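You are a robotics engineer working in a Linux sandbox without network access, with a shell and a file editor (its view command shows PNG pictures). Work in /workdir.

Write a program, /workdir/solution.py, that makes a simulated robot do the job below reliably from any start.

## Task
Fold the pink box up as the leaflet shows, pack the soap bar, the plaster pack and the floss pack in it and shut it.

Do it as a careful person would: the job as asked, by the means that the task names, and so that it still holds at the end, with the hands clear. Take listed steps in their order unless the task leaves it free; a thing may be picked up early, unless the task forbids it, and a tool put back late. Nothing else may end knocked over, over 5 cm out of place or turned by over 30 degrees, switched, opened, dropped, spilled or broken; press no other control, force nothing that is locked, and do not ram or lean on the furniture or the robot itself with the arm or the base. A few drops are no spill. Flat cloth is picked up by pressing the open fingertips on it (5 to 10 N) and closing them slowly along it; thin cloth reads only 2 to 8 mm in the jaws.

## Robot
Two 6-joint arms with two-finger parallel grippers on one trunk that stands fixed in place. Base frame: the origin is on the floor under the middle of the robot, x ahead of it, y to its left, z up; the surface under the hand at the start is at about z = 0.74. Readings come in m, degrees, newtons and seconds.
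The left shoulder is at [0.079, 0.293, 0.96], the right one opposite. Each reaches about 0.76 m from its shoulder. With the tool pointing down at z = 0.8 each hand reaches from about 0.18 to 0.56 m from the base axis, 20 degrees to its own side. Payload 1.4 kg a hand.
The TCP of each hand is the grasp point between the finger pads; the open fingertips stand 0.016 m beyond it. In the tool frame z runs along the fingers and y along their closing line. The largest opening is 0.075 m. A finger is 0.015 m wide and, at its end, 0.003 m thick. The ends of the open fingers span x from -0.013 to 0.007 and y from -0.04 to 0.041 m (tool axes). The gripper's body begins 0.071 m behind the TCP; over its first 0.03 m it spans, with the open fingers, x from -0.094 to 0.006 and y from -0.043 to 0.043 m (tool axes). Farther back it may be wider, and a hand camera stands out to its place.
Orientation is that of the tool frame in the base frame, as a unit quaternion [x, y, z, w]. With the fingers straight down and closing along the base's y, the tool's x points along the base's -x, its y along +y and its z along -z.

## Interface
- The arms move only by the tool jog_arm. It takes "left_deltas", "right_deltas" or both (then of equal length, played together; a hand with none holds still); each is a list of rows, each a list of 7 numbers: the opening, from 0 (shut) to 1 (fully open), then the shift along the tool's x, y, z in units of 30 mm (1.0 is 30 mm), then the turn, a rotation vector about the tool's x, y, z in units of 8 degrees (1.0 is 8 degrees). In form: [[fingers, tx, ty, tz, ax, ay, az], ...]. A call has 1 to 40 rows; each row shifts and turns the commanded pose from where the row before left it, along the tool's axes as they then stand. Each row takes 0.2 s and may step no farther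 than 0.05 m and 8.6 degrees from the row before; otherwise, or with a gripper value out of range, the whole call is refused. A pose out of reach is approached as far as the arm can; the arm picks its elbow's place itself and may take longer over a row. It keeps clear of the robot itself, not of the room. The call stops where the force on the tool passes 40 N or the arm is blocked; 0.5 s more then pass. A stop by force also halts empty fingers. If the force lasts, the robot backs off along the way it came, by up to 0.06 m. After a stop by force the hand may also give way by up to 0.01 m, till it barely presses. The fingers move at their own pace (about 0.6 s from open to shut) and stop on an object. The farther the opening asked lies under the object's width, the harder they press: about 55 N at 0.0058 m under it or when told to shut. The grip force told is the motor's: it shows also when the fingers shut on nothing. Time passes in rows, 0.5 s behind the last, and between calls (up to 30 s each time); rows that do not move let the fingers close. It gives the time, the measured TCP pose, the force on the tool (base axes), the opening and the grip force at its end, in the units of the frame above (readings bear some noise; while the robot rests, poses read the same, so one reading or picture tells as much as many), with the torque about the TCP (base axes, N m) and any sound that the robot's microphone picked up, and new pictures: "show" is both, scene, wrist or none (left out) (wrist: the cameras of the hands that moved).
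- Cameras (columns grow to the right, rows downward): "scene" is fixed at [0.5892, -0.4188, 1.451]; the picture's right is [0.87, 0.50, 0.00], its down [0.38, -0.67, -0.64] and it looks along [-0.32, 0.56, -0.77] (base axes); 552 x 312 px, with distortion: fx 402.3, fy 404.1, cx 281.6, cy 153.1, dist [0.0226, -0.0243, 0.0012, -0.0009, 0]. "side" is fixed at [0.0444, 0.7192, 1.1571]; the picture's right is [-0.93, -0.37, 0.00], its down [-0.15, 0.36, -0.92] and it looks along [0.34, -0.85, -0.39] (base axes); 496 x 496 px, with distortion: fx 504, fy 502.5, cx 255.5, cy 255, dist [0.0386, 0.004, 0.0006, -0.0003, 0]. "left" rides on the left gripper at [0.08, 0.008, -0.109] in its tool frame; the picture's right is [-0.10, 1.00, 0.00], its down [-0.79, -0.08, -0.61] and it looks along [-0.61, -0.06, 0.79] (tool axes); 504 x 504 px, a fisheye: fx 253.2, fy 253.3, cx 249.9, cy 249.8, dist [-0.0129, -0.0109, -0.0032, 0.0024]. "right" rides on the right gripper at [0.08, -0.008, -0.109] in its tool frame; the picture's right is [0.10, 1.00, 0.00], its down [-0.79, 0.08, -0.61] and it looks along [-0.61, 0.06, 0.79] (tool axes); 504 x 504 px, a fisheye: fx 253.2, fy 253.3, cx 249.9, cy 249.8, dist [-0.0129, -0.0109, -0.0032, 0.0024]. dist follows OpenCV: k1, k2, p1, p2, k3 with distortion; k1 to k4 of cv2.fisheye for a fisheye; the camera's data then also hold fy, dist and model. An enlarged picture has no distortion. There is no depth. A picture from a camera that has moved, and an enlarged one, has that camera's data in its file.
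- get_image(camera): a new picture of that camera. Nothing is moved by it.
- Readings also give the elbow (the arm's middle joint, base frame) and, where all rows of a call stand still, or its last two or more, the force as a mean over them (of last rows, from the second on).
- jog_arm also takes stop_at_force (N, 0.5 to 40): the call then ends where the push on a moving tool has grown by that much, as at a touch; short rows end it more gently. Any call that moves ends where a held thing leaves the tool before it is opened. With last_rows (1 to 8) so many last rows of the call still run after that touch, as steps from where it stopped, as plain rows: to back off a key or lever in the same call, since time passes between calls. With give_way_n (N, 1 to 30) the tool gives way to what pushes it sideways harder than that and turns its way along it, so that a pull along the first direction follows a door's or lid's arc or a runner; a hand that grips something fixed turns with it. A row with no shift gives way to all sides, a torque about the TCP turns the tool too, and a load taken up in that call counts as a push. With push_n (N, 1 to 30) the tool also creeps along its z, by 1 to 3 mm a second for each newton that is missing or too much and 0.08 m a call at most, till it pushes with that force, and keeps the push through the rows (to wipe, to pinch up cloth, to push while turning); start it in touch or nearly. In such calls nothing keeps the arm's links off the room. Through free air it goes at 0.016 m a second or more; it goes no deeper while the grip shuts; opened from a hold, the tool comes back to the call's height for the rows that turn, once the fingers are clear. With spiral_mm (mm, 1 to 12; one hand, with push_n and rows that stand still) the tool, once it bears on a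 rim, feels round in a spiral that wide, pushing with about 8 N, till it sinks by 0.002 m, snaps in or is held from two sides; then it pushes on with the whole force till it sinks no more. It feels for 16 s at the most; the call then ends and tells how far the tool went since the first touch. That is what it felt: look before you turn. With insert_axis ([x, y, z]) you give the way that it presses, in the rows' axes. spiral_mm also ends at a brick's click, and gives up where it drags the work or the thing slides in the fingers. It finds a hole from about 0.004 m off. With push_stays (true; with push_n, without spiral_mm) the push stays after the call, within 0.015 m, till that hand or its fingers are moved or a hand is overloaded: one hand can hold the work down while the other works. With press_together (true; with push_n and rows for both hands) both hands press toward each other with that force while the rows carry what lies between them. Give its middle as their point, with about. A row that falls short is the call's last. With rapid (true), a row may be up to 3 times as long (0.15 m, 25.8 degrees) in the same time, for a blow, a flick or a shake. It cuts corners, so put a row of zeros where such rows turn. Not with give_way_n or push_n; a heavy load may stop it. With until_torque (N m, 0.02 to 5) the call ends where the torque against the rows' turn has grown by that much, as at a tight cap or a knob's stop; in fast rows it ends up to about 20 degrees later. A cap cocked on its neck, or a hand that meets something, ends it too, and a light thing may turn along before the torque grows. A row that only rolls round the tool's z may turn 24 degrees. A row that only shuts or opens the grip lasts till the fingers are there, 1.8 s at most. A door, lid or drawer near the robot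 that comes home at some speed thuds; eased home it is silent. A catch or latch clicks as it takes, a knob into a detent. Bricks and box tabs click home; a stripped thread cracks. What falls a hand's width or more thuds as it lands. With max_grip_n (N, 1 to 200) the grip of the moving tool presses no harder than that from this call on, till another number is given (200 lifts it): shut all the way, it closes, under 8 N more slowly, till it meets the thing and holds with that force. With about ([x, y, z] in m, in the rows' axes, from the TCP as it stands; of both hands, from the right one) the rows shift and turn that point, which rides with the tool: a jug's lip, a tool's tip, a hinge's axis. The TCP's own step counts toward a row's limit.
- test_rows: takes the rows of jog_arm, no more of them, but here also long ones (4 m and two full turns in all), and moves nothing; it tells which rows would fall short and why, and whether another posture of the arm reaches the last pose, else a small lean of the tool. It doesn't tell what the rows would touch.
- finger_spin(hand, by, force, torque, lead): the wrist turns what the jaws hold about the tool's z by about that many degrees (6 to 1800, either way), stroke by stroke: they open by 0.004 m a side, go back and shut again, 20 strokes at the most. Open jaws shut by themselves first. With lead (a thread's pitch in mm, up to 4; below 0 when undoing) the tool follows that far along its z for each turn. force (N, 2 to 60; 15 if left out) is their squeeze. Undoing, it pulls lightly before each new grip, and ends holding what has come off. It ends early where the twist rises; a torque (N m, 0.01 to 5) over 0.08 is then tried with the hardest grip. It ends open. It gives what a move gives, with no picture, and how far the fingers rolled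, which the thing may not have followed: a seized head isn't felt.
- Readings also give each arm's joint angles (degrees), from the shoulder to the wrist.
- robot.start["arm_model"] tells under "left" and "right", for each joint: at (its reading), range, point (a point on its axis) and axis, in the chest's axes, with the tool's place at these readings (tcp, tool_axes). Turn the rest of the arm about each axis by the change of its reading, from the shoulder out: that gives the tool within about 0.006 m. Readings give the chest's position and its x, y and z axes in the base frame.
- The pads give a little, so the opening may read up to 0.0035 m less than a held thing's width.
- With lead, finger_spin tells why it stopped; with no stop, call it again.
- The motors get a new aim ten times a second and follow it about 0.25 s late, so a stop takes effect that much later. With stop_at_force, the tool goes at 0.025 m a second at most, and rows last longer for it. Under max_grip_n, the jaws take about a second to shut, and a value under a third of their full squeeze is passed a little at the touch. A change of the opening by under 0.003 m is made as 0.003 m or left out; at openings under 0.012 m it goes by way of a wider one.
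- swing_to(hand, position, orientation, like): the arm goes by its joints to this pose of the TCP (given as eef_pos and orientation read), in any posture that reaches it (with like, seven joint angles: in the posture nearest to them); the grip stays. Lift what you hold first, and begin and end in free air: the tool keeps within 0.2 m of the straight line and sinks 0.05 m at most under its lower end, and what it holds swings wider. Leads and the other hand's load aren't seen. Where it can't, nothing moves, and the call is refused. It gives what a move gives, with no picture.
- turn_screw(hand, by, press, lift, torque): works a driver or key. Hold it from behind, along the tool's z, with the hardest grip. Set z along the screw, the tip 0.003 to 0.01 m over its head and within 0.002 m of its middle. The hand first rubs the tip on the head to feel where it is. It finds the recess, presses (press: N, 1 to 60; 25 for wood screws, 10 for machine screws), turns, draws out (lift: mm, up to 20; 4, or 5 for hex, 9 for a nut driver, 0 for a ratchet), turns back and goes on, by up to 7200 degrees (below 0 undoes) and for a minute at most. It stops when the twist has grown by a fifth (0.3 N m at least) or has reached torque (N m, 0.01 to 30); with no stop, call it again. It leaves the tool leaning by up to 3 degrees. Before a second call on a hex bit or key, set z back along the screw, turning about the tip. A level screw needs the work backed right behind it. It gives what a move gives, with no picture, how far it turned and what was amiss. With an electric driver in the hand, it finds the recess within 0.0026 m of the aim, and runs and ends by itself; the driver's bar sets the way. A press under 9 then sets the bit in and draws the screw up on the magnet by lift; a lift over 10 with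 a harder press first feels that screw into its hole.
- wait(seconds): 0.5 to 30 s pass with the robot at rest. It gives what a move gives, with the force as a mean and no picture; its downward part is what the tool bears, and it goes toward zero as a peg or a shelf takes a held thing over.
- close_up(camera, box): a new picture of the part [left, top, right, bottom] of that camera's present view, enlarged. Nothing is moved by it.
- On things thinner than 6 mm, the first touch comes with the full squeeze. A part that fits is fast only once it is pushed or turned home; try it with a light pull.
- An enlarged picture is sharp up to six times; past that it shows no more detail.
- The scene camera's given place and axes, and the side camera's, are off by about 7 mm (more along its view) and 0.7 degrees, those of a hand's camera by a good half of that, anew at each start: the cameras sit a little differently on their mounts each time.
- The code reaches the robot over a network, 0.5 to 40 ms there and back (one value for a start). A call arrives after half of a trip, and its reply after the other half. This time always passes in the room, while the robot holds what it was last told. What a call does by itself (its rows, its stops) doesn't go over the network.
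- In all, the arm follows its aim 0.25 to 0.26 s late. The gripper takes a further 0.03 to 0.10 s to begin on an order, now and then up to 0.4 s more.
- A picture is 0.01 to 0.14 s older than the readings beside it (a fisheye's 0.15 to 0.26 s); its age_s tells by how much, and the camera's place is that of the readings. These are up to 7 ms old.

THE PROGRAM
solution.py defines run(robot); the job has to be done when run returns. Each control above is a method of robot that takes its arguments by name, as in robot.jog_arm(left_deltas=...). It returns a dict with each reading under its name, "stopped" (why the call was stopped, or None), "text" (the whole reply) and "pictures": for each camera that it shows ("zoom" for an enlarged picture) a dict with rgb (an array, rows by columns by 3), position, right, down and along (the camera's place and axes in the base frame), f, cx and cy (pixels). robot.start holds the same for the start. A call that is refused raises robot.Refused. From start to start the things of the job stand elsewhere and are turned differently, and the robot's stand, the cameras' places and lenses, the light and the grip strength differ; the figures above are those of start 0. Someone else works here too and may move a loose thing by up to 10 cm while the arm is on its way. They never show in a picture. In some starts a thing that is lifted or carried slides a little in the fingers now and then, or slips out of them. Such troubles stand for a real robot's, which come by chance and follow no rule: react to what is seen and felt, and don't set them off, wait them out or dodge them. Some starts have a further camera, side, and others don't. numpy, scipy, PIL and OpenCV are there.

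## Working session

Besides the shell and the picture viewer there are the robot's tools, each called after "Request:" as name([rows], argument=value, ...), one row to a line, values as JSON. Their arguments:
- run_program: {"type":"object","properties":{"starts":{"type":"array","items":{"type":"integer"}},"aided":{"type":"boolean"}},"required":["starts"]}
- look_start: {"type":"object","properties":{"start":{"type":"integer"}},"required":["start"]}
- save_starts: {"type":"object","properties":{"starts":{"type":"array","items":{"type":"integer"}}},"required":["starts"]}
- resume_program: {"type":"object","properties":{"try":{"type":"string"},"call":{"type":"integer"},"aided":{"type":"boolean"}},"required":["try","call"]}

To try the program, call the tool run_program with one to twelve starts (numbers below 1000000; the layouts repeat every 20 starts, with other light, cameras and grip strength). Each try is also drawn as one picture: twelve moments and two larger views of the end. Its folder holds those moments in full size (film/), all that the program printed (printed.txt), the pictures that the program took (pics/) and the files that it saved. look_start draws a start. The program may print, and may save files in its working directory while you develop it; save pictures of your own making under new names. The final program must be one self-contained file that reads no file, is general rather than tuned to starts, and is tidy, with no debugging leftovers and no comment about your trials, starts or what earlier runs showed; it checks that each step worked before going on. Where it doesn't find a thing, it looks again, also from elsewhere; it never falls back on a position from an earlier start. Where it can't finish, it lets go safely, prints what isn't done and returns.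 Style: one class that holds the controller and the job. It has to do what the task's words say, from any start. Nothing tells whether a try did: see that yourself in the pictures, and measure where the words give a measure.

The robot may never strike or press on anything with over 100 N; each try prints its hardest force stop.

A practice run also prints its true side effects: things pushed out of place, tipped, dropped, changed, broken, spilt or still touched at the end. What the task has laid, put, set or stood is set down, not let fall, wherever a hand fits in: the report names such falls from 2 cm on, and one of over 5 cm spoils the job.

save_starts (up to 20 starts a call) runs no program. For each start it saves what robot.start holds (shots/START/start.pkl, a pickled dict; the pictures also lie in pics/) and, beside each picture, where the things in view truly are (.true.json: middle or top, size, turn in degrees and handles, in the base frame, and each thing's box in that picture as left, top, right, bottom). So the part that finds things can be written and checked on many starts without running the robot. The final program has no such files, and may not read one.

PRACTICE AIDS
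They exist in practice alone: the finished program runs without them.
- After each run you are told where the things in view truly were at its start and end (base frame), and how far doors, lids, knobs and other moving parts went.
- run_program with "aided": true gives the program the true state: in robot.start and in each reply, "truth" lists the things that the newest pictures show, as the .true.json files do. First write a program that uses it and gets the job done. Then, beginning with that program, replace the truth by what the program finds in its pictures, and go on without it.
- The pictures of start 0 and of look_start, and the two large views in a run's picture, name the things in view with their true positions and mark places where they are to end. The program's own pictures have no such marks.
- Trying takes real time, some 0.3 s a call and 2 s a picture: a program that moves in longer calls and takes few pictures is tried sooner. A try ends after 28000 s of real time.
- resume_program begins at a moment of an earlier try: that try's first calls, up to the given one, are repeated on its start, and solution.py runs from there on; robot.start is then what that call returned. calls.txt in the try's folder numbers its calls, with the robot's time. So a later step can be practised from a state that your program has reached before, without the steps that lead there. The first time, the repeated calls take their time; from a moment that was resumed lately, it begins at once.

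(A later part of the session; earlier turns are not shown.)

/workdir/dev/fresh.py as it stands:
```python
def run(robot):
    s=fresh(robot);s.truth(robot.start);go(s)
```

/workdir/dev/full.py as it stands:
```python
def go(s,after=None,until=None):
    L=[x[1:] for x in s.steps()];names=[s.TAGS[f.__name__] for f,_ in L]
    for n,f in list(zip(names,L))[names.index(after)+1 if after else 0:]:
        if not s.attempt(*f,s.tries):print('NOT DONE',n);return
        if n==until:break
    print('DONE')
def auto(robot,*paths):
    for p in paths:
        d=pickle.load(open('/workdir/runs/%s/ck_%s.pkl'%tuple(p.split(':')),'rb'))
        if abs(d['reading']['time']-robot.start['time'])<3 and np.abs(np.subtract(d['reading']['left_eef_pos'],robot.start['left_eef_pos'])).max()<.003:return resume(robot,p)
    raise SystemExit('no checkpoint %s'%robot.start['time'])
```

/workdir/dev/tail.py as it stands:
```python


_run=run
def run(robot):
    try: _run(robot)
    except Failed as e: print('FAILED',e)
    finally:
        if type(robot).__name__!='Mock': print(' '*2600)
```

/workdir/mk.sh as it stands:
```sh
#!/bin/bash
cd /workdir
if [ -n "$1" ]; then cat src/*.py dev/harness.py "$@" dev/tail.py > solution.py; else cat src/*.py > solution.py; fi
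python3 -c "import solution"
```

```bash
cd /workdir; rm -rf src_086; cp -r src src_087; ./mk.sh dev/full.py dev/fresh.py
```

```text
(no output)
```

Request:
run_program(starts=[124,141,142,146,148,151,153,154,155,156], aided=true)

```text
start 124: the program ran to its end; ended at 1402 s after 828 calls; force stops 0; side effects: none; picture: runs/087_start124/film.png
truly, at the start (base frame, m): pink box middle [0.481, -0.008, 0.741], turned 10.0 degrees; soap bar middle [0.652, 0.114, 0.75], turned -86.0 degrees; pink box inside top [0.48, -0.007, 0.743], turned 10.0 degrees; plaster pack middle [0.661, 0.0, 0.749], turned -90.0 degrees; floss pack middle [0.661, -0.11, 0.749], turned -88.0 degrees; pink box left lid wing middle [0.346, 0.182, 0.741], turned to 0.0 degrees (shut 90.0, open 0.0); pink box left back ear middle [0.354, 0.077, 0.741], turned to 0.0 degrees (shut 90.0, open 0.0); pink box left front ear middle [0.389, -0.133, 0.741], turned to -0.0 degrees (shut 90.0, open 0.0); pink box left side middle [0.371, -0.027, 0.741], turned to 0.0 degrees (shut 90.0, open 0.0); pink box lid middle [0.446, 0.196, 0.741], turned to 0.0 degrees (shut 90.0, open 0.0); pink box back wall middle [0.463, 0.096, 0.741], turned to -0.0 degrees (shut 90.0, open 0.0); pink box front wall middle [0.499, -0.113, 0.741], turned to -0.0 degrees (shut 90.0, open 0.0); pink box wall top middle [0.503, -0.141, 0.741], turned to -0.0 degrees (shut 90.0, open 0.0); pink box lid flap middle [0.43, 0.291, 0.741], turned to 0.0 degrees (shut 90.0, open 0.0); pink box inner wall middle [0.508, -0.168, 0.741], turned to 0.0 degrees (shut 90.0, open 0.0); pink box right lid wing middle [0.545, 0.216, 0.741], turned to 0.0 degrees (shut 90.0, open 0.0)
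truly, at the end (base frame, m): pink box middle [0.408, -0.045, 0.741], turned 12.0 degrees; soap bar middle [0.391, -0.005, 0.753], turned 13.0 degrees; pink box inside top [0.408, -0.044, 0.743], turned 12.0 degrees; plaster pack middle [0.373, -0.076, 0.752], turned 12.0 degrees; floss pack middle [0.45, -0.062, 0.752], turned -77.0 degrees; thread guard middle [0.387, -0.437, 0.762], turned 0.0 degrees; thread guard middle [0.387, -0.523, 0.762], turned 0.0 degrees; guard board middle [0.43, -0.48, 0.752], turned -90.0 degrees; thread guard middle [0.473, -0.437, 0.756], turned 0.0 degrees; thread guard middle [0.473, -0.523, 0.756], turned 0.0 degrees; pink box left front ear middle [0.369, -0.134, 0.766], turned to 89.6 degrees (shut 90.0, open 0.0); pink box wall top middle [0.425, -0.122, 0.791], turned to 81.0 degrees (shut 90.0, open 0.0); pink box front wall middle [0.426, -0.125, 0.766], turned to 89.5 degrees (shut 90.0, open 0.0); pink box inner wall middle [0.424, -0.118, 0.767], turned to 98.0 degrees (shut 90.0, open 0.0); pink box lid flap middle [0.423, -0.114, 0.764], turned to 84.8 degrees (shut 90.0, open 0.0); spare wheel middle [0.59, -0.42, 0.752], turned 0.0 degrees
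truly, parts that move: pink box left lid wing turns from 90 (shut) to 0 (open) degrees: 0 at the start, 0 to 155.3 on the way, 87.9 at the end; pink box left back ear turns from 90 (shut) to 0 (open) degrees: 0 at the start, -5.6 to 164.7 on the way, 89.7 at the end; pink box left front ear turns from 90 (shut) to 0 (open) degrees: -0 at the start, -5.6 to 166.8 on the way, 89.6 at the end; pink box left side turns from 90 (shut) to 0 (open) degrees: 0 at the start, 0 to 137.2 on the way, 89.7 at the end; pink box lid turns from 90 (shut) to 0 (open) degrees: 0 at the start, -7.6 to 94.9 on the way, 94.9 at the end; pink box back wall turns from 90 (shut) to 0 (open) degrees: -0 at the start, -1.7 to 90.7 on the way, 87.6 at the end; pink box front wall turns from 90 (shut) to 0 (open) degrees: -0 at the start, -0.4 to 90.6 on the way, 89.5 at the end; pink box wall top turns from 90 (shut) to 0 (open) degrees: -0 at the start, -0.2 to 81.6 on the way, 81 at the end

start 141: the program ran to its end; ended at 993 s after 628 calls; force stops 0; side effects: none; picture: runs/087_start141/film.png
truly, at the start (base frame, m): pink box middle [0.3, 0.032, 0.741], turned 161.0 degrees; soap bar middle [0.501, 0.209, 0.75], turned -96.0 degrees; pink box inside top [0.299, 0.03, 0.743], turned 161.0 degrees; plaster pack middle [0.493, -0.046, 0.749], turned -54.0 degrees; floss pack middle [0.444, -0.157, 0.749], turned -81.0 degrees; pink box inner wall middle [0.352, 0.185, 0.741], turned to 0.0 degrees (shut 90.0, open 0.0); pink box wall top middle [0.343, 0.159, 0.741], turned to -0.0 degrees (shut 90.0, open 0.0); pink box front wall middle [0.334, 0.132, 0.741], turned to -0.0 degrees (shut 90.0, open 0.0); pink box right front ear middle [0.229, 0.169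, 0.741], turned to -0.0 degrees (shut 90.0, open 0.0); thread guard middle [0.237, -0.473, 0.762], turned 0.0 degrees; thread guard middle [0.323, -0.473, 0.756], turned 0.0 degrees; thread guard middle [0.237, -0.387, 0.762], turned 0.0 degrees; pink box left front ear middle [0.439, 0.098, 0.741], turned to -0.0 degrees (shut 90.0, open 0.0); guard board middle [0.28, -0.43, 0.752], turned -90.0 degrees; thread guard middle [0.323, -0.387, 0.756], turned 0.0 degrees; pink box right side middle [0.194, 0.068, 0.741], turned to 0.0 degrees (shut 90.0, open 0.0)
truly, at the end (base frame, m): pink box middle [0.335, 0.09, 0.741], turned 174.0 degrees; soap bar middle [0.501, 0.209, 0.75], turned -96.0 degrees; pink box inside top [0.335, 0.088, 0.743], turned 174.0 degrees; plaster pack middle [0.497, -0.008, 0.749], turned -56.0 degrees; floss pack middle [0.507, -0.155, 0.749], turned -81.0 degrees; thread guard middle [0.323, -0.387, 0.756], turned 0.0 degrees; thread guard middle [0.237, -0.387, 0.762], turned 0.0 degrees; guard board middle [0.28, -0.43, 0.752], turned -90.0 degrees; thread guard middle [0.323, -0.473, 0.756], turned 0.0 degrees; thread guard middle [0.237, -0.473, 0.762], turned 0.0 degrees; pink box lid flap middle [0.304, -0.197, 0.821], turned to -1.0 degrees (shut 90.0, open 0.0); spare wheel middle [0.44, -0.37, 0.752], turned 0.0 degrees; spare wheel middle [0.44, -0.495, 0.752], turned 0.0 degrees; teal t-shirt middle [0.395, 0.663, 0.762], its own corners (two of the hem, then the upper outer ends) [[0.339, 0.617, 0.756], [0.342, 0.649, 0.741], [0.398, 0.634, 0.741], [0.341, 0.766, 0.741]], the middle of its top edge [0.429, 0.678, 0.744], 23% lying open; pink box wall top middle [0.343, 0.168, 0.791], turned to 79.3 degrees (shut 90.0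, open 0.0); pink box right front ear middle [0.286, 0.174, 0.767], turned to 89.6 degrees (shut 90.0, open 0.0)
truly, parts that move: pink box inner wall turns from 90 (shut) to 0 (open) degrees: 0 at the start, -0.1 to 127.3 on the way, 99.7 at the end; pink box wall top turns from 90 (shut) to 0 (open) degrees: -0 at the start, -0.4 to 81.3 on the way, 79.3 at the end; pink box front wall turns from 90 (shut) to 0 (open) degrees: -0 at the start, -0.1 to 90.7 on the way, 89.5 at the end; pink box right front ear turns from 90 (shut) to 0 (open) degrees: -0 at the start, -5.1 to 164 on the way, 89.6 at the end; pink box left front ear turns from 90 (shut) to 0 (open) degrees: -0 at the start, -2.2 to 165.6 on the way, 89.6 at the end; pink box right side turns from 90 (shut) to 0 (open) degrees: 0 at the start, 0 to 137 on the way, 88.7 at the end; pink box lid flap turns from 90 (shut) to 0 (open) degrees: 0 at the start, -14.1 to 1.6 on the way, -1 at the end; pink box left lid wing turns from 90 (shut) to 0 (open) degrees: 0 at the start, 0 to 155.6 on the way, 91.1 at the end

start 142: the program ran to its end; ended at 1128 s after 711 calls; force stops 0; side effects: none; picture: runs/087_start142/film.png
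truly, at the start (base frame, m): pink box middle [0.304, -0.175, 0.741], turned 6.0 degrees; soap bar middle [0.504, 0.048, 0.75], turned -94.0 degrees; pink box inside top [0.304, -0.174, 0.743], turned 6.0 degrees; plaster pack middle [0.5, -0.296, 0.749], turned 111.0 degrees; floss pack middle [0.489, -0.121, 0.749], turned -79.0 degrees; pink box lid middle [0.284, 0.031, 0.741], turned to 0.0 degrees (shut 90.0, open 0.0); pink box inner wall middle [0.32, -0.336, 0.741], turned to 0.0 degrees (shut 90.0, open 0.0); pink box wall top middle [0.317, -0.309, 0.741], turned to -0.0 degrees (shut 90.0, open 0.0); pink box right front ear middle [0.425, -0.271, 0.741], turned to -0.0 degrees (shut 90.0, open 0.0); pink box front wall middle [0.315, -0.281, 0.741], turned to -0.0 degrees (shut 90.0, open 0.0); pink box left lid wing middle [0.184, 0.024, 0.741], turned to 0.0 degrees (shut 90.0, open 0.0); pink box back wall middle [0.294, -0.07, 0.741], turned to -0.0 degrees (shut 90.0, open 0.0); pink box lid flap middle [0.275, 0.127, 0.741], turned to 0.0 degrees (shut 90.0, open 0.0); pink box right lid wing middle [0.384, 0.044, 0.741], turned to 0.0 degrees (shut 90.0, open 0.0); pink box left back ear middle [0.184, -0.081, 0.741], turned to 0.0 degrees (shut 90.0, open 0.0); spare wheel middle [0.44, -0.47, 0.752], turned 0.0 degrees
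truly, at the end (base frame, m): pink box middle [0.335, -0.04, 0.741], turned 5.0 degrees; soap bar middle [0.329, -0.007, 0.753], turned -175.0 degrees; pink box inside top [0.335, -0.039, 0.743], turned 5.0 degrees; plaster pack middle [0.305, -0.072, 0.752], turned -175.0 degrees; floss pack middle [0.37, -0.065, 0.752], turned -175.0 degrees; thread guard middle [0.237, -0.487, 0.762], turned 0.0 degrees; thread guard middle [0.323, -0.487, 0.756], turned 0.0 degrees; guard board middle [0.28, -0.53, 0.752], turned -90.0 degrees; spare wheel middle [0.44, -0.47, 0.752], turned 0.0 degrees; thread guard middle [0.237, -0.573, 0.762], turned 0.0 degrees; thread guard middle [0.323, -0.573, 0.756], turned 0.0 degrees; teal t-shirt middle [0.395, 0.563, 0.762], its own corners (two of the hem, then the upper outer ends) [[0.339, 0.517, 0.756], [0.342, 0.549, 0.741], [0.398, 0.534, 0.741], [0.341, 0.666, 0.741]], the middle of its top edge [0.429, 0.578, 0.744], 23% lying open; pink box wall top middle [0.342, -0.119, 0.791], turned to 80.0 degrees (shut 90.0, open 0.0); pink box left front ear middle [0.285, -0.123, 0.766], turned to 89.6 degrees (shut 90.0, open 0.0); spare wheel middle [0.44, -0.595, 0.752], turned 0.0 degrees; pink box front wall middle [0.342, -0.122, 0.766], turned to 89.5 degrees (shut 90.0, open 0.0)
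truly, parts that move: pink box lid turns from 90 (shut) to 0 (open) degrees: 0 at the start, -0.6 to 94.9 on the way, 94.9 at the end; pink box inner wall turns from 90 (shut) to 0 (open) degrees: 0 at the start, -0.1 to 124.7 on the way, 99.1 at the end; pink box wall top turns from 90 (shut) to 0 (open) degrees: -0 at the start, -0.4 to 81 on the way, 80 at the end; pink box right front ear turns from 90 (shut) to 0 (open) degrees: -0 at the start, -2.7 to 166.9 on the way, 89.6 at the end; pink box front wall turns from 90 (shut) to 0 (open) degrees: -0 at the start, -0.2 to 90.8 on the way, 89.5 at the end; pink box left lid wing turns from 90 (shut) to 0 (open) degrees: 0 at the start, 0 to 152.4 on the way, 88.9 at the end; pink box back wall turns from 90 (shut) to 0 (open) degrees: -0 at the start, -1.6 to 90.6 on the way, 87.6 at the end; pink box lid flap turns from 90 (shut) to 0 (open) degrees: 0 at the start, -11.7 to 108.2 on the way, 84.8 at the end

start 146: the program ran to its end; ended at 1277 s after 801 calls; force stops 1, the hardest at 40 N; side effects: none; picture: runs/087_start146/film.png
truly, at the start (base frame, m): pink box middle [0.288, 0.081, 0.741], turned 23.0 degrees; soap bar middle [0.502, 0.191, 0.75], turned -96.0 degrees; pink box inside top [0.287, 0.083, 0.743], turned 23.0 degrees; plaster pack middle [0.505, 0.039, 0.749], turned -98.0 degrees; floss pack middle [0.453, -0.12, 0.749], turned -66.0 degrees; pink box left front ear middle [0.229, -0.061, 0.741], turned to -0.0 degrees (shut 90.0, open 0.0); pink box front wall middle [0.33, -0.016, 0.741], turned to -0.0 degrees (shut 90.0, open 0.0); pink box wall top middle [0.341, -0.042, 0.741], turned to -0.0 degrees (shut 90.0, open 0.0); pink box inner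 wall middle [0.352, -0.067, 0.741], turned to -0.0 degrees (shut 90.0, open 0.0); pink box left side middle [0.186, 0.037, 0.741], turned to 0.0 degrees (shut 90.0, open 0.0); pink box back wall middle [0.245, 0.179, 0.741], turned to -0.0 degrees (shut 90.0, open 0.0); pink box right back ear middle [0.347, 0.222, 0.741], turned to 0.0 degrees (shut 90.0, open 0.0); pink box right side middle [0.39, 0.126, 0.741], turned to 0.0 degrees (shut 90.0, open 0.0); pink box right front ear middle [0.432, 0.027, 0.741], turned to -0.0 degrees (shut 90.0, open 0.0); pink box lid middle [0.205, 0.271, 0.741], turned to -0.0 degrees (shut 90.0, open 0.0); pink box left back ear middle [0.144, 0.134, 0.741], turned to 0.0 degrees (shut 90.0, open 0.0)
truly, at the end (base frame, m): pink box middle [0.34, -0.058, 0.741], turned 6.0 degrees; soap bar middle [0.335, -0.017, 0.753], turned 7.0 degrees; pink box inside top [0.34, -0.056, 0.743], turned 6.0 degrees; plaster pack middle [0.308, -0.086, 0.752], turned 5.0 degrees; floss pack middle [0.378, -0.083, 0.752], turned 6.0 degrees; thread guard middle [0.323, -0.387, 0.756], turned 0.0 degrees; thread guard middle [0.237, -0.387, 0.762], turned 0.0 degrees; thread guard middle [0.323, -0.473, 0.756], turned 0.0 degrees; guard board middle [0.28, -0.43, 0.752], turned -90.0 degrees; thread guard middle [0.237, -0.473, 0.762], turned 0.0 degrees; spare wheel middle [0.44, -0.37, 0.752], turned 0.0 degrees; spare wheel middle [0.44, -0.495, 0.752], turned 0.0 degrees; pink box wall top middle [0.348, -0.136, 0.791], turned to 80.5 degrees (shut 90.0, open 0.0); pink box left front ear middle [0.291, -0.142, 0.766], turned to 89.6 degrees (shut 90.0, open 0.0); pink box front wall middle [0.349, -0.139, 0.766], turned to 89.5 degrees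 (shut 90.0, open 0.0); pink box inner wall middle [0.348, -0.132, 0.767], turned to 98.6 degrees (shut 90.0, open 0.0)
truly, parts that move: pink box left front ear turns from 90 (shut) to 0 (open) degrees: -0 at the start, -4.6 to 168.1 on the way, 89.6 at the end; pink box front wall turns from 90 (shut) to 0 (open) degrees: -0 at the start, -0.2 to 90.8 on the way, 89.5 at the end; pink box wall top turns from 90 (shut) to 0 (open) degrees: -0 at the start, -0.2 to 81.4 on the way, 80.5 at the end; pink box inner wall turns from 90 (shut) to 0 (open) degrees: -0 at the start, -0 to 126.1 on the way, 98.6 at the end; pink box left side turns from 90 (shut) to 0 (open) degrees: 0 at the start, 0 to 136.7 on the way, 89.7 at the end; pink box back wall turns from 90 (shut) to 0 (open) degrees: -0 at the start, -1.6 to 90.7 on the way, 87.6 at the end; pink box right back ear turns from 90 (shut) to 0 (open) degrees: 0 at the start, -1.5 to 166.3 on the way, 89.5 at the end; pink box right side turns from 90 (shut) to 0 (open) degrees: 0 at the start, 0 to 135.1 on the way, 90.7 at the end

start 148: the program ran to its end; ended at 1184 s after 729 calls; force stops 2, the hardest at 40 N; side effects: none; picture: runs/087_start148/film.png
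truly, at the start (base frame, m): pink box middle [0.388, 0.067, 0.741], turned -7.0 degrees; soap bar middle [0.6, 0.198, 0.75], turned -83.0 degrees; pink box inside top [0.388, 0.069, 0.743], turned -7.0 degrees; plaster pack middle [0.589, 0.036, 0.749], turned -93.0 degrees; floss pack middle [0.52, -0.118, 0.749], turned 55.0 degrees; pink box back wall middle [0.4, 0.173, 0.741], turned to -0.0 degrees (shut 90.0, open 0.0); pink box left back ear middle [0.29, 0.185, 0.741], turned to 0.0 degrees (shut 90.0, open 0.0); pink box inner wall middle [0.37, -0.093, 0.741], turned to 0.0 degrees (shut 90.0, open 0.0); pink box wall top middle [0.373, -0.066, 0.741], turned to -0.0 degrees (shut 90.0, open 0.0); pink box left front ear middle [0.265, -0.027, 0.741], turned to -0.0 degrees (shut 90.0, open 0.0); pink box front wall middle [0.376, -0.038, 0.741], turned to -0.0 degrees (shut 90.0, open 0.0); pink box lid middle [0.412, 0.273, 0.741], turned to 0.0 degrees (shut 90.0, open 0.0); pink box left lid wing middle [0.312, 0.288, 0.741], turned to 0.0 degrees (shut 90.0, open 0.0); pink box left side middle [0.278, 0.08, 0.741], turned to 0.0 degrees (shut 90.0, open 0.0); pink box right back ear middle [0.51, 0.16, 0.741], turned to 0.0 degrees (shut 90.0, open 0.0); pink box right lid wing middle [0.512, 0.265, 0.741], turned to 0.0 degrees (shut 90.0, open 0.0)
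truly, at the end (base frame, m): pink box middle [0.367, -0.056, 0.741], turned 5.0 degrees; soap bar middle [0.573, 0.202, 0.75], turned -83.0 degrees; pink box inside top [0.367, -0.054, 0.743], turned 5.0 degrees; plaster pack middle [0.566, 0.042, 0.749], turned -74.0 degrees; floss pack middle [0.583, -0.119, 0.749], turned 53.0 degrees; thread guard middle [0.337, -0.387, 0.762], turned 0.0 degrees; pink box lid flap middle [0.346, 0.188, 0.87], turned to 59.3 degrees (shut 90.0, open 0.0); thread guard middle [0.337, -0.473, 0.762], turned 0.0 degrees; guard board middle [0.38, -0.43, 0.752], turned -90.0 degrees; thread guard middle [0.423, -0.387, 0.756], turned 0.0 degrees; thread guard middle [0.423, -0.473, 0.756], turned 0.0 degrees; pink box lid middle [0.351, 0.132, 0.802], turned to 26.2 degrees (shut 90.0, open 0.0); pink box left lid wing middle [0.269, 0.115, 0.818], turned to 86.9 degrees (shut 90.0, open 0.0); pink box right lid wing middle [0.433, 0.13, 0.818], turned to 91.6 degrees (shut 90.0, open 0.0); pink box wall top middle [0.374, -0.134, 0.791], turned to 79.7 degrees (shut 90.0, open 0.0); pink box left front ear middle [0.316, -0.139, 0.767], turned to 89.6 degrees (shut 90.0, open 0.0)
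truly, parts that move: pink box back wall turns from 90 (shut) to 0 (open) degrees: -0 at the start, -1.6 to 90.7 on the way, 13.3 at the end; pink box left back ear turns from 90 (shut) to 0 (open) degrees: 0 at the start, -2.3 to 160.8 on the way, 91.4 at the end; pink box inner wall turns from 90 (shut) to 0 (open) degrees: 0 at the start, 0 to 126.6 on the way, 99.4 at the end; pink box wall top turns from 90 (shut) to 0 (open) degrees: -0 at the start, -0.2 to 80.3 on the way, 79.7 at the end; pink box left front ear turns from 90 (shut) to 0 (open) degrees: -0 at the start, -2.3 to 163.7 on the way, 89.6 at the end; pink box front wall turns from 90 (shut) to 0 (open) degrees: -0 at the start, -0.1 to 90.6 on the way, 89.5 at the end; pink box lid turns from 90 (shut) to 0 (open) degrees: 0 at the start, -0.5 to 50.4 on the way, 26.2 at the end; pink box left lid wing turns from 90 (shut) to 0 (open) degrees: 0 at the start, 0 to 148.1 on the way, 86.9 at the end

start 151: the program ran to its end; ended at 1205 s after 720 calls; force stops 0; side effects: none; picture: runs/087_start151/film.png
truly, at the start (base frame, m): pink box middle [0.471, 0.019, 0.741], turned 14.0 degrees; soap bar middle [0.65, 0.125, 0.75], turned -75.0 degrees; pink box inside top [0.471, 0.021, 0.743], turned 14.0 degrees; plaster pack middle [0.661, -0.05, 0.749], turned -90.0 degrees; floss pack middle [0.617, -0.254, 0.749], turned 51.0 degrees; pink box left lid wing middle [0.322, 0.199, 0.741], turned to 0.0 degrees (shut 90.0, open 0.0); pink box left back ear middle [0.338, 0.095, 0.741], turned to 0.0 degrees (shut 90.0, open 0.0); pink box lid middle [0.421, 0.22, 0.741], turned to 0.0 degrees (shut 90.0, open 0.0); pink box back wall middle [0.445, 0.122,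 0.741], turned to -0.0 degrees (shut 90.0, open 0.0); pink box left front ear middle [0.389, -0.112, 0.741], turned to -0.0 degrees (shut 90.0, open 0.0); pink box lid flap middle [0.398, 0.314, 0.741], turned to 0.0 degrees (shut 90.0, open 0.0); pink box left side middle [0.363, -0.008, 0.741], turned to 0.0 degrees (shut 90.0, open 0.0); pink box right lid wing middle [0.518, 0.248, 0.741], turned to 0.0 degrees (shut 90.0, open 0.0); pink box right back ear middle [0.553, 0.148, 0.741], turned to 0.0 degrees (shut 90.0, open 0.0); pink box front wall middle [0.497, -0.084, 0.741], turned to -0.0 degrees (shut 90.0, open 0.0); pink box wall top middle [0.504, -0.111, 0.741], turned to -0.0 degrees (shut 90.0, open 0.0)
truly, at the end (base frame, m): pink box middle [0.403, -0.048, 0.741], turned 15.0 degrees; soap bar middle [0.39, -0.009, 0.753], turned 16.0 degrees; pink box inside top [0.403, -0.047, 0.743], turned 15.0 degrees; plaster pack middle [0.373, -0.085, 0.752], turned -164.0 degrees; floss pack middle [0.444, -0.065, 0.752], turned 16.0 degrees; thread guard middle [0.387, -0.487, 0.762], turned 0.0 degrees; thread guard middle [0.387, -0.573, 0.762], turned 0.0 degrees; thread guard middle [0.473, -0.487, 0.756], turned 0.0 degrees; guard board middle [0.43, -0.53, 0.752], turned -90.0 degrees; thread guard middle [0.473, -0.573, 0.756], turned 0.0 degrees; pink box left front ear middle [0.369, -0.139, 0.766], turned to 89.6 degrees (shut 90.0, open 0.0); pink box wall top middle [0.424, -0.124, 0.791], turned to 79.9 degrees (shut 90.0, open 0.0); pink box front wall middle [0.425, -0.127, 0.766], turned to 89.5 degrees (shut 90.0, open 0.0); pink box inner wall middle [0.423, -0.12, 0.768], turned to 99.1 degrees (shut 90.0, open 0.0); pink box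 lid flap middle [0.422, -0.116, 0.764], turned to 84.9 degrees (shut 90.0, open 0.0); teal t-shirt middle [0.545, 0.563, 0.762], its own corners (two of the hem, then the upper outer ends) [[0.489, 0.517, 0.756], [0.492, 0.549, 0.741], [0.548, 0.534, 0.741], [0.491, 0.666, 0.741]], the middle of its top edge [0.579, 0.578, 0.744], 23% lying open
truly, parts that move: pink box left lid wing turns from 90 (shut) to 0 (open) degrees: 0 at the start, 0 to 154.7 on the way, 90.1 at the end; pink box left back ear turns from 90 (shut) to 0 (open) degrees: 0 at the start, -4.3 to 161.8 on the way, 89.8 at the end; pink box lid turns from 90 (shut) to 0 (open) degrees: 0 at the start, -5.5 to 94.9 on the way, 94.9 at the end; pink box back wall turns from 90 (shut) to 0 (open) degrees: -0 at the start, -1.6 to 90.7 on the way, 87.6 at the end; pink box left front ear turns from 90 (shut) to 0 (open) degrees: -0 at the start, -4.3 to 164.5 on the way, 89.6 at the end; pink box lid flap turns from 90 (shut) to 0 (open) degrees: 0 at the start, -5.7 to 108.5 on the way, 84.9 at the end; pink box left side turns from 90 (shut) to 0 (open) degrees: 0 at the start, 0 to 136.6 on the way, 89.7 at the end; pink box right lid wing turns from 90 (shut) to 0 (open) degrees: 0 at the start, -0.1 to 156.6 on the way, 91.6 at the end

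start 153: the program ran to its end; ended at 1374 s after 808 calls; force stops 0; side effects: none; picture: runs/087_start153/film.png
truly, at the start (base frame, m): pink box middle [0.444, -0.187, 0.741], turned 15.0 degrees; soap bar middle [0.65, 0.018, 0.75], turned -101.0 degrees; pink box inside top [0.444, -0.185, 0.743], turned 15.0 degrees; plaster pack middle [0.644, 0.134, 0.749], turned 22.0 degrees; floss pack middle [0.633, -0.109, 0.749], turned -99.0 degrees; pink box left side middle [0.337, -0.217, 0.741], turned to 0.0 degrees (shut 90.0, open 0.0); pink box left back ear middle [0.309, -0.115, 0.741], turned to 0.0 degrees (shut 90.0, open 0.0); pink box back wall middle [0.416, -0.085, 0.741], turned to -0.0 degrees (shut 90.0, open 0.0); pink box left front ear middle [0.366, -0.32, 0.741], turned to -0.0 degrees (shut 90.0, open 0.0); pink box front wall middle [0.472, -0.29, 0.741], turned to -0.0 degrees (shut 90.0, open 0.0); pink box wall top middle [0.48, -0.316, 0.741], turned to -0.0 degrees (shut 90.0, open 0.0); pink box left lid wing middle [0.291, -0.011, 0.741], turned to 0.0 degrees (shut 90.0, open 0.0); pink box lid middle [0.389, 0.013, 0.741], turned to -0.0 degrees (shut 90.0, open 0.0); pink box right side middle [0.551, -0.158, 0.741], turned to 0.0 degrees (shut 90.0, open 0.0); pink box inner wall middle [0.487, -0.343, 0.741], turned to -0.0 degrees (shut 90.0, open 0.0); pink box right back ear middle [0.523, -0.056, 0.741], turned to 0.0 degrees (shut 90.0, open 0.0)
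truly, at the end (base frame, m): pink box middle [0.352, -0.045, 0.741], turned 11.0 degrees; soap bar middle [0.338, -0.009, 0.753], turned -168.0 degrees; pink box inside top [0.351, -0.044, 0.743], turned 11.0 degrees; plaster pack middle [0.322, -0.075, 0.752], turned 11.0 degrees; floss pack middle [0.395, -0.065, 0.752], turned -79.0 degrees; pink box lid flap middle [0.307, 0.182, 0.892], turned to 60.0 degrees (shut 90.0, open 0.0); thread guard middle [0.387, -0.537, 0.762], turned 0.0 degrees; pink box lid middle [0.317, 0.129, 0.822], turned to 3.5 degrees (shut 90.0, open 0.0); pink box right lid wing middle [0.399, 0.135, 0.838], turned to 91.4 degrees (shut 90.0, open 0.0); thread guard middle [0.473, -0.537, 0.756], turned 0.0 degrees; pink box left lid wing middle [0.239, 0.104, 0.838], turned to 90.4 degrees (shut 90.0, open 0.0); pink box left front ear middle [0.31, -0.133, 0.767], turned to 89.6 degrees (shut 90.0, open 0.0); guard board middle [0.43, -0.58, 0.752], turned -90.0 degrees; pink box wall top middle [0.367, -0.122, 0.791], turned to 82.1 degrees (shut 90.0, open 0.0); thread guard middle [0.387, -0.623, 0.762], turned 0.0 degrees; pink box front wall middle [0.367, -0.126, 0.766], turned to 89.5 degrees (shut 90.0, open 0.0)
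truly, parts that move: pink box left side turns from 90 (shut) to 0 (open) degrees: 0 at the start, 0 to 136.2 on the way, 88.8 at the end; pink box left back ear turns from 90 (shut) to 0 (open) degrees: 0 at the start, -3.4 to 162.7 on the way, 92.6 at the end; pink box back wall turns from 90 (shut) to 0 (open) degrees: -0 at the start, -1.7 to 90.7 on the way, 37.7 at the end; pink box left front ear turns from 90 (shut) to 0 (open) degrees: -0 at the start, -3.5 to 165.5 on the way, 89.6 at the end; pink box front wall turns from 90 (shut) to 0 (open) degrees: -0 at the start, -0.1 to 90.8 on the way, 89.5 at the end; pink box wall top turns from 90 (shut) to 0 (open) degrees: -0 at the start, -0.3 to 83.1 on the way, 82.1 at the end; pink box left lid wing turns from 90 (shut) to 0 (open) degrees: 0 at the start, 0 to 154.6 on the way, 90.4 at the end; pink box lid turns from 90 (shut) to 0 (open) degrees: -0 at the start, -3.7 to 27.9 on the way, 3.5 at the end

start 154: the program ran to its end; ended at 1090 s after 694 calls; force stops 0; side effects: none; picture: runs/087_start154/film.png
truly, at the start (base frame, m): pink box middle [0.302, -0.099, 0.741], turned -3.0 degrees; soap bar middle [0.496, 0.018, 0.75], turned -110.0 degrees; pink box inside top [0.302, -0.097, 0.743], turned -3.0 degrees; plaster pack middle [0.5, -0.128, 0.749], turned -101.0 degrees; floss pack middle [0.496, -0.24, 0.749], turned -105.0 degrees; pink box front wall middle [0.296, -0.205, 0.741], turned to -0.0 degrees (shut 90.0, open 0.0); pink box wall top middle [0.294, -0.232, 0.741], turned to -0.0 degrees (shut 90.0, open 0.0); pink box back wall middle [0.309, 0.008, 0.741], turned to -0.0 degrees (shut 90.0, open 0.0); pink box inner wall middle [0.292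, -0.26, 0.741], turned to 0.0 degrees (shut 90.0, open 0.0); pink box lid middle [0.315, 0.108, 0.741], turned to 0.0 degrees (shut 90.0, open 0.0); pink box right front ear middle [0.406, -0.213, 0.741], turned to -0.0 degrees (shut 90.0, open 0.0); pink box left back ear middle [0.198, 0.014, 0.741], turned to 0.0 degrees (shut 90.0, open 0.0); pink box left lid wing middle [0.214, 0.118, 0.741], turned to 0.0 degrees (shut 90.0, open 0.0); pink box right side middle [0.413, -0.105, 0.741], turned to 0.0 degrees (shut 90.0, open 0.0); pink box left front ear middle [0.185, -0.199, 0.741], turned to -0.0 degrees (shut 90.0, open 0.0); pink box right lid wing middle [0.416, 0.105, 0.741], turned to 0.0 degrees (shut 90.0, open 0.0)
truly, at the end (base frame, m): pink box middle [0.339, -0.078, 0.741], turned 4.0 degrees; soap bar middle [0.332, -0.037, 0.753], turned 6.0 degrees; pink box inside top [0.339, -0.076, 0.743], turned 4.0 degrees; plaster pack middle [0.304, -0.111, 0.752], turned -176.0 degrees; floss pack middle [0.379, -0.103, 0.752], turned -85.0 degrees; thread guard middle [0.323, -0.537, 0.756], turned 0.0 degrees; thread guard middle [0.237, -0.537, 0.762], turned 0.0 degrees; teal t-shirt middle [0.395, 0.513, 0.762], its own corners (two of the hem, then the upper outer ends) [[0.339, 0.467, 0.756], [0.342, 0.499, 0.741], [0.398, 0.484, 0.741], [0.341, 0.616, 0.741]], the middle of its top edge [0.429, 0.528, 0.744], 23% lying open; guard board middle [0.28, -0.58, 0.752], turned -90.0 degrees; spare wheel middle [0.44, -0.52, 0.752], turned 0.0 degrees; thread guard middle [0.323, -0.623, 0.756], turned 0.0 degrees; thread guard middle [0.237, -0.623, 0.762], turned 0.0 degrees; pink box wall top middle [0.345, -0.156, 0.791], turned to 79.4 degrees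 (shut 90.0, open 0.0); pink box left front ear middle [0.288, -0.16, 0.766], turned to 89.6 degrees (shut 90.0, open 0.0); pink box front wall middle [0.346, -0.159, 0.766], turned to 89.5 degrees (shut 90.0, open 0.0); pink box inner wall middle [0.345, -0.152, 0.768], turned to 99.7 degrees (shut 90.0, open 0.0)
truly, parts that move: pink box front wall turns from 90 (shut) to 0 (open) degrees: -0 at the start, -0.1 to 90.7 on the way, 89.5 at the end; pink box wall top turns from 90 (shut) to 0 (open) degrees: -0 at the start, -0.4 to 81.1 on the way, 79.4 at the end; pink box back wall turns from 90 (shut) to 0 (open) degrees: -0 at the start, -1.7 to 90.7 on the way, 87.6 at the end; pink box inner wall turns from 90 (shut) to 0 (open) degrees: 0 at the start, -0.1 to 126.9 on the way, 99.7 at the end; pink box lid turns from 90 (shut) to 0 (open) degrees: 0 at the start, -6.7 to 94.9 on the way, 94.9 at the end; pink box right front ear turns from 90 (shut) to 0 (open) degrees: -0 at the start, -2.4 to 165.3 on the way, 89.6 at the end; pink box left back ear turns from 90 (shut) to 0 (open) degrees: 0 at the start, -4.7 to 163.8 on the way, 89.8 at the end; pink box left lid wing turns from 90 (shut) to 0 (open) degrees: 0 at the start, 0 to 155.8 on the way, 90.6 at the end

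start 155: the program ran to its end; ended at 1276 s after 778 calls; force stops 1, the hardest at 40 N; side effects: none; picture: runs/087_start155/film.png
truly, at the start (base frame, m): pink box middle [0.427, -0.083, 0.741], turned 4.0 degrees; soap bar middle [0.649, 0.071, 0.75], turned -92.0 degrees; pink box inside top [0.427, -0.081, 0.743], turned 4.0 degrees; plaster pack middle [0.625, -0.111, 0.749], turned -117.0 degrees; floss pack middle [0.577, -0.261, 0.749], turned -77.0 degrees; pink box left front ear middle [0.324, -0.197, 0.741], turned to -0.0 degrees (shut 90.0, open 0.0); pink box left back ear middle [0.309, 0.015, 0.741], turned to 0.0 degrees (shut 90.0, open 0.0); pink box left lid wing middle [0.312, 0.12, 0.741], turned to 0.0 degrees (shut 90.0, open 0.0); pink box left side middle [0.316, -0.09, 0.741], turned to 0.0 degrees (shut 90.0, open 0.0); pink box front wall middle [0.434, -0.189, 0.741], turned to -0.0 degrees (shut 90.0, open 0.0); pink box back wall middle [0.42, 0.023, 0.741], turned to -0.0 degrees (shut 90.0, open 0.0); pink box wall top middle [0.436, -0.216, 0.741], turned to -0.0 degrees (shut 90.0, open 0.0); pink box lid middle [0.413, 0.124, 0.741], turned to 0.0 degrees (shut 90.0, open 0.0); pink box inner wall middle [0.438, -0.244, 0.741], turned to 0.0 degrees (shut 90.0, open 0.0); pink box lid flap middle [0.406, 0.22, 0.741], turned to 0.0 degrees (shut 90.0, open 0.0); pink box right front ear middle [0.545, -0.182, 0.741], turned to -0.0 degrees (shut 90.0, open 0.0)
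truly, at the end (base frame, m): pink box middle [0.404, -0.045, 0.741], turned 14.0 degrees; soap bar middle [0.387, -0.007, 0.753], turned 12.0 degrees; pink box inside top [0.403, -0.043, 0.743], turned 14.0 degrees; plaster pack middle [0.376, -0.08, 0.752], turned -165.0 degrees; floss pack middle [0.445, -0.064, 0.752], turned 14.0 degrees; thread guard middle [0.387, -0.537, 0.762], turned 0.0 degrees; thread guard middle [0.473, -0.537, 0.756], turned 0.0 degrees; guard board middle [0.43, -0.58, 0.752], turned -90.0 degrees; thread guard middle [0.387, -0.623, 0.762], turned 0.0 degrees; pink box left front ear middle [0.366, -0.134, 0.766], turned to 89.6 degrees (shut 90.0, open 0.0); teal t-shirt middle [0.545, 0.513, 0.762], its own corners (two of the hem, then the upper outer ends) [[0.489, 0.467, 0.756], [0.492, 0.499, 0.741], [0.548, 0.484, 0.741], [0.491, 0.616, 0.741]], the middle of its top edge [0.579, 0.528, 0.744], 23% lying open; pink box wall top middle [0.422, -0.121, 0.791], turned to 80.7 degrees (shut 90.0, open 0.0); pink box front wall middle [0.423, -0.124, 0.766], turned to 89.5 degrees (shut 90.0, open 0.0); pink box inner wall middle [0.421, -0.117, 0.767], turned to 98.4 degrees (shut 90.0, open 0.0); thread guard middle [0.473, -0.623, 0.756], turned 0.0 degrees; pink box lid flap middle [0.42, -0.113, 0.764], turned to 84.8 degrees (shut 90.0, open 0.0)
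truly, parts that move: pink box left front ear turns from 90 (shut) to 0 (open) degrees: -0 at the start, -5.1 to 163.7 on the way, 89.6 at the end; pink box left back ear turns from 90 (shut) to 0 (open) degrees: 0 at the start, -5.1 to 164.6 on the way, 89.7 at the end; pink box left lid wing turns from 90 (shut) to 0 (open) degrees: 0 at the start, 0 to 153.1 on the way, 89.3 at the end; pink box left side turns from 90 (shut) to 0 (open) degrees: 0 at the start, 0 to 137 on the way, 89.7 at the end; pink box front wall turns from 90 (shut) to 0 (open) degrees: -0 at the start, -0.3 to 90.7 on the way, 89.5 at the end; pink box back wall turns from 90 (shut) to 0 (open) degrees: -0 at the start, -1.7 to 90.7 on the way, 87.6 at the end; pink box wall top turns from 90 (shut) to 0 (open) degrees: -0 at the start, -0.1 to 81.3 on the way, 80.7 at the end; pink box lid turns from 90 (shut) to 0 (open) degrees: 0 at the start, -4.9 to 94.9 on the way, 94.9 at the end

start 156: the program ran to its end; ended at 1264 s after 776 calls; force stops 0; side effects: none; picture: runs/087_start156/film.png
truly, at the start (base frame, m): pink box middle [0.351, 0.019, 0.741], turned 18.0 degrees; soap bar middle [0.552, 0.071, 0.75], turned -108.0 degrees; pink box inside top [0.351, 0.021, 0.743], turned 18.0 degrees; plaster pack middle [0.556, -0.09, 0.749], turned -88.0 degrees; floss pack middle [0.468, -0.211, 0.749], turned -110.0 degrees; pink box back wall middle [0.319, 0.121, 0.741], turned to -0.0 degrees (shut 90.0, open 0.0); pink box lid middle [0.288, 0.217, 0.741], turned to -0.0 degrees (shut 90.0, open 0.0); pink box left back ear middle [0.213, 0.086, 0.741], turned to 0.0 degrees (shut 90.0, open 0.0); pink box right back ear middle [0.425, 0.154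, 0.741], turned to 0.0 degrees (shut 90.0, open 0.0); pink box left lid wing middle [0.191, 0.189, 0.741], turned to 0.0 degrees (shut 90.0, open 0.0); pink box inner wall middle [0.401, -0.135, 0.741], turned to -0.0 degrees (shut 90.0, open 0.0); pink box wall top middle [0.392, -0.108, 0.741], turned to -0.0 degrees (shut 90.0, open 0.0); pink box left front ear middle [0.278, -0.117, 0.741], turned to -0.0 degrees (shut 90.0, open 0.0); pink box right lid wing middle [0.383, 0.251, 0.741], turned to 0.0 degrees (shut 90.0, open 0.0); pink box front wall middle [0.384, -0.082, 0.741], turned to -0.0 degrees (shut 90.0, open 0.0); pink box left side middle [0.245, -0.015, 0.741], turned to 0.0 degrees (shut 90.0, open 0.0)
truly, at the end (base frame, m): pink box middle [0.353, -0.044, 0.741], turned 8.0 degrees; soap bar middle [0.342, -0.004, 0.753], turned 8.0 degrees; pink box inside top [0.353, -0.042, 0.743], turned 8.0 degrees; plaster pack middle [0.324, -0.077, 0.752], turned -173.0 degrees; floss pack middle [0.392, -0.067, 0.752], turned -172.0 degrees; thread guard middle [0.287, -0.487, 0.762], turned 0.0 degrees; thread guard middle [0.373, -0.487, 0.756], turned 0.0 degrees; guard board middle [0.33, -0.53, 0.752], turned -90.0 degrees; thread guard middle [0.287, -0.573, 0.762], turned 0.0 degrees; thread guard middle [0.373, -0.573, 0.756], turned 0.0 degrees; spare wheel middle [0.49, -0.47, 0.752], turned 0.0 degrees; teal t-shirt middle [0.445, 0.563, 0.762], its own corners (two of the hem, then the upper outer ends) [[0.389, 0.517, 0.756], [0.392, 0.549, 0.741], [0.448, 0.534, 0.741], [0.391, 0.666, 0.741]], the middle of its top edge [0.479, 0.578, 0.744], 23% lying open; pink box left front ear middle [0.307, -0.129, 0.766], turned to 89.6 degrees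 (shut 90.0, open 0.0); pink box wall top middle [0.364, -0.122, 0.791], turned to 81.5 degrees (shut 90.0, open 0.0); pink box front wall middle [0.364, -0.125, 0.766], turned to 89.5 degrees (shut 90.0, open 0.0); pink box inner wall middle [0.363, -0.118, 0.767], turned to 97.6 degrees (shut 90.0, open 0.0)
truly, parts that move: pink box back wall turns from 90 (shut) to 0 (open) degrees: -0 at the start, -1.7 to 90.7 on the way, 87.6 at the end; pink box lid turns from 90 (shut) to 0 (open) degrees: -0 at the start, -0.6 to 94.9 on the way, 94.9 at the end; pink box left back ear turns from 90 (shut) to 0 (open) degrees: 0 at the start, -5.7 to 160.4 on the way, 89.7 at the end; pink box right back ear turns from 90 (shut) to 0 (open) degrees: 0 at the start, -2.6 to 168.5 on the way, 89.4 at the end; pink box left lid wing turns from 90 (shut) to 0 (open) degrees: 0 at the start, 0 to 147.7 on the way, 87.9 at the end; pink box inner wall turns from 90 (shut) to 0 (open) degrees: -0 at the start, -0.1 to 125.5 on the way, 97.6 at the end; pink box wall top turns from 90 (shut) to 0 (open) degrees: -0 at the start, -0.4 to 82.2 on the way, 81.5 at the end; pink box left front ear turns from 90 (shut) to 0 (open) degrees: -0 at the start, -5.7 to 162.1 on the way, 89.6 at the end
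```

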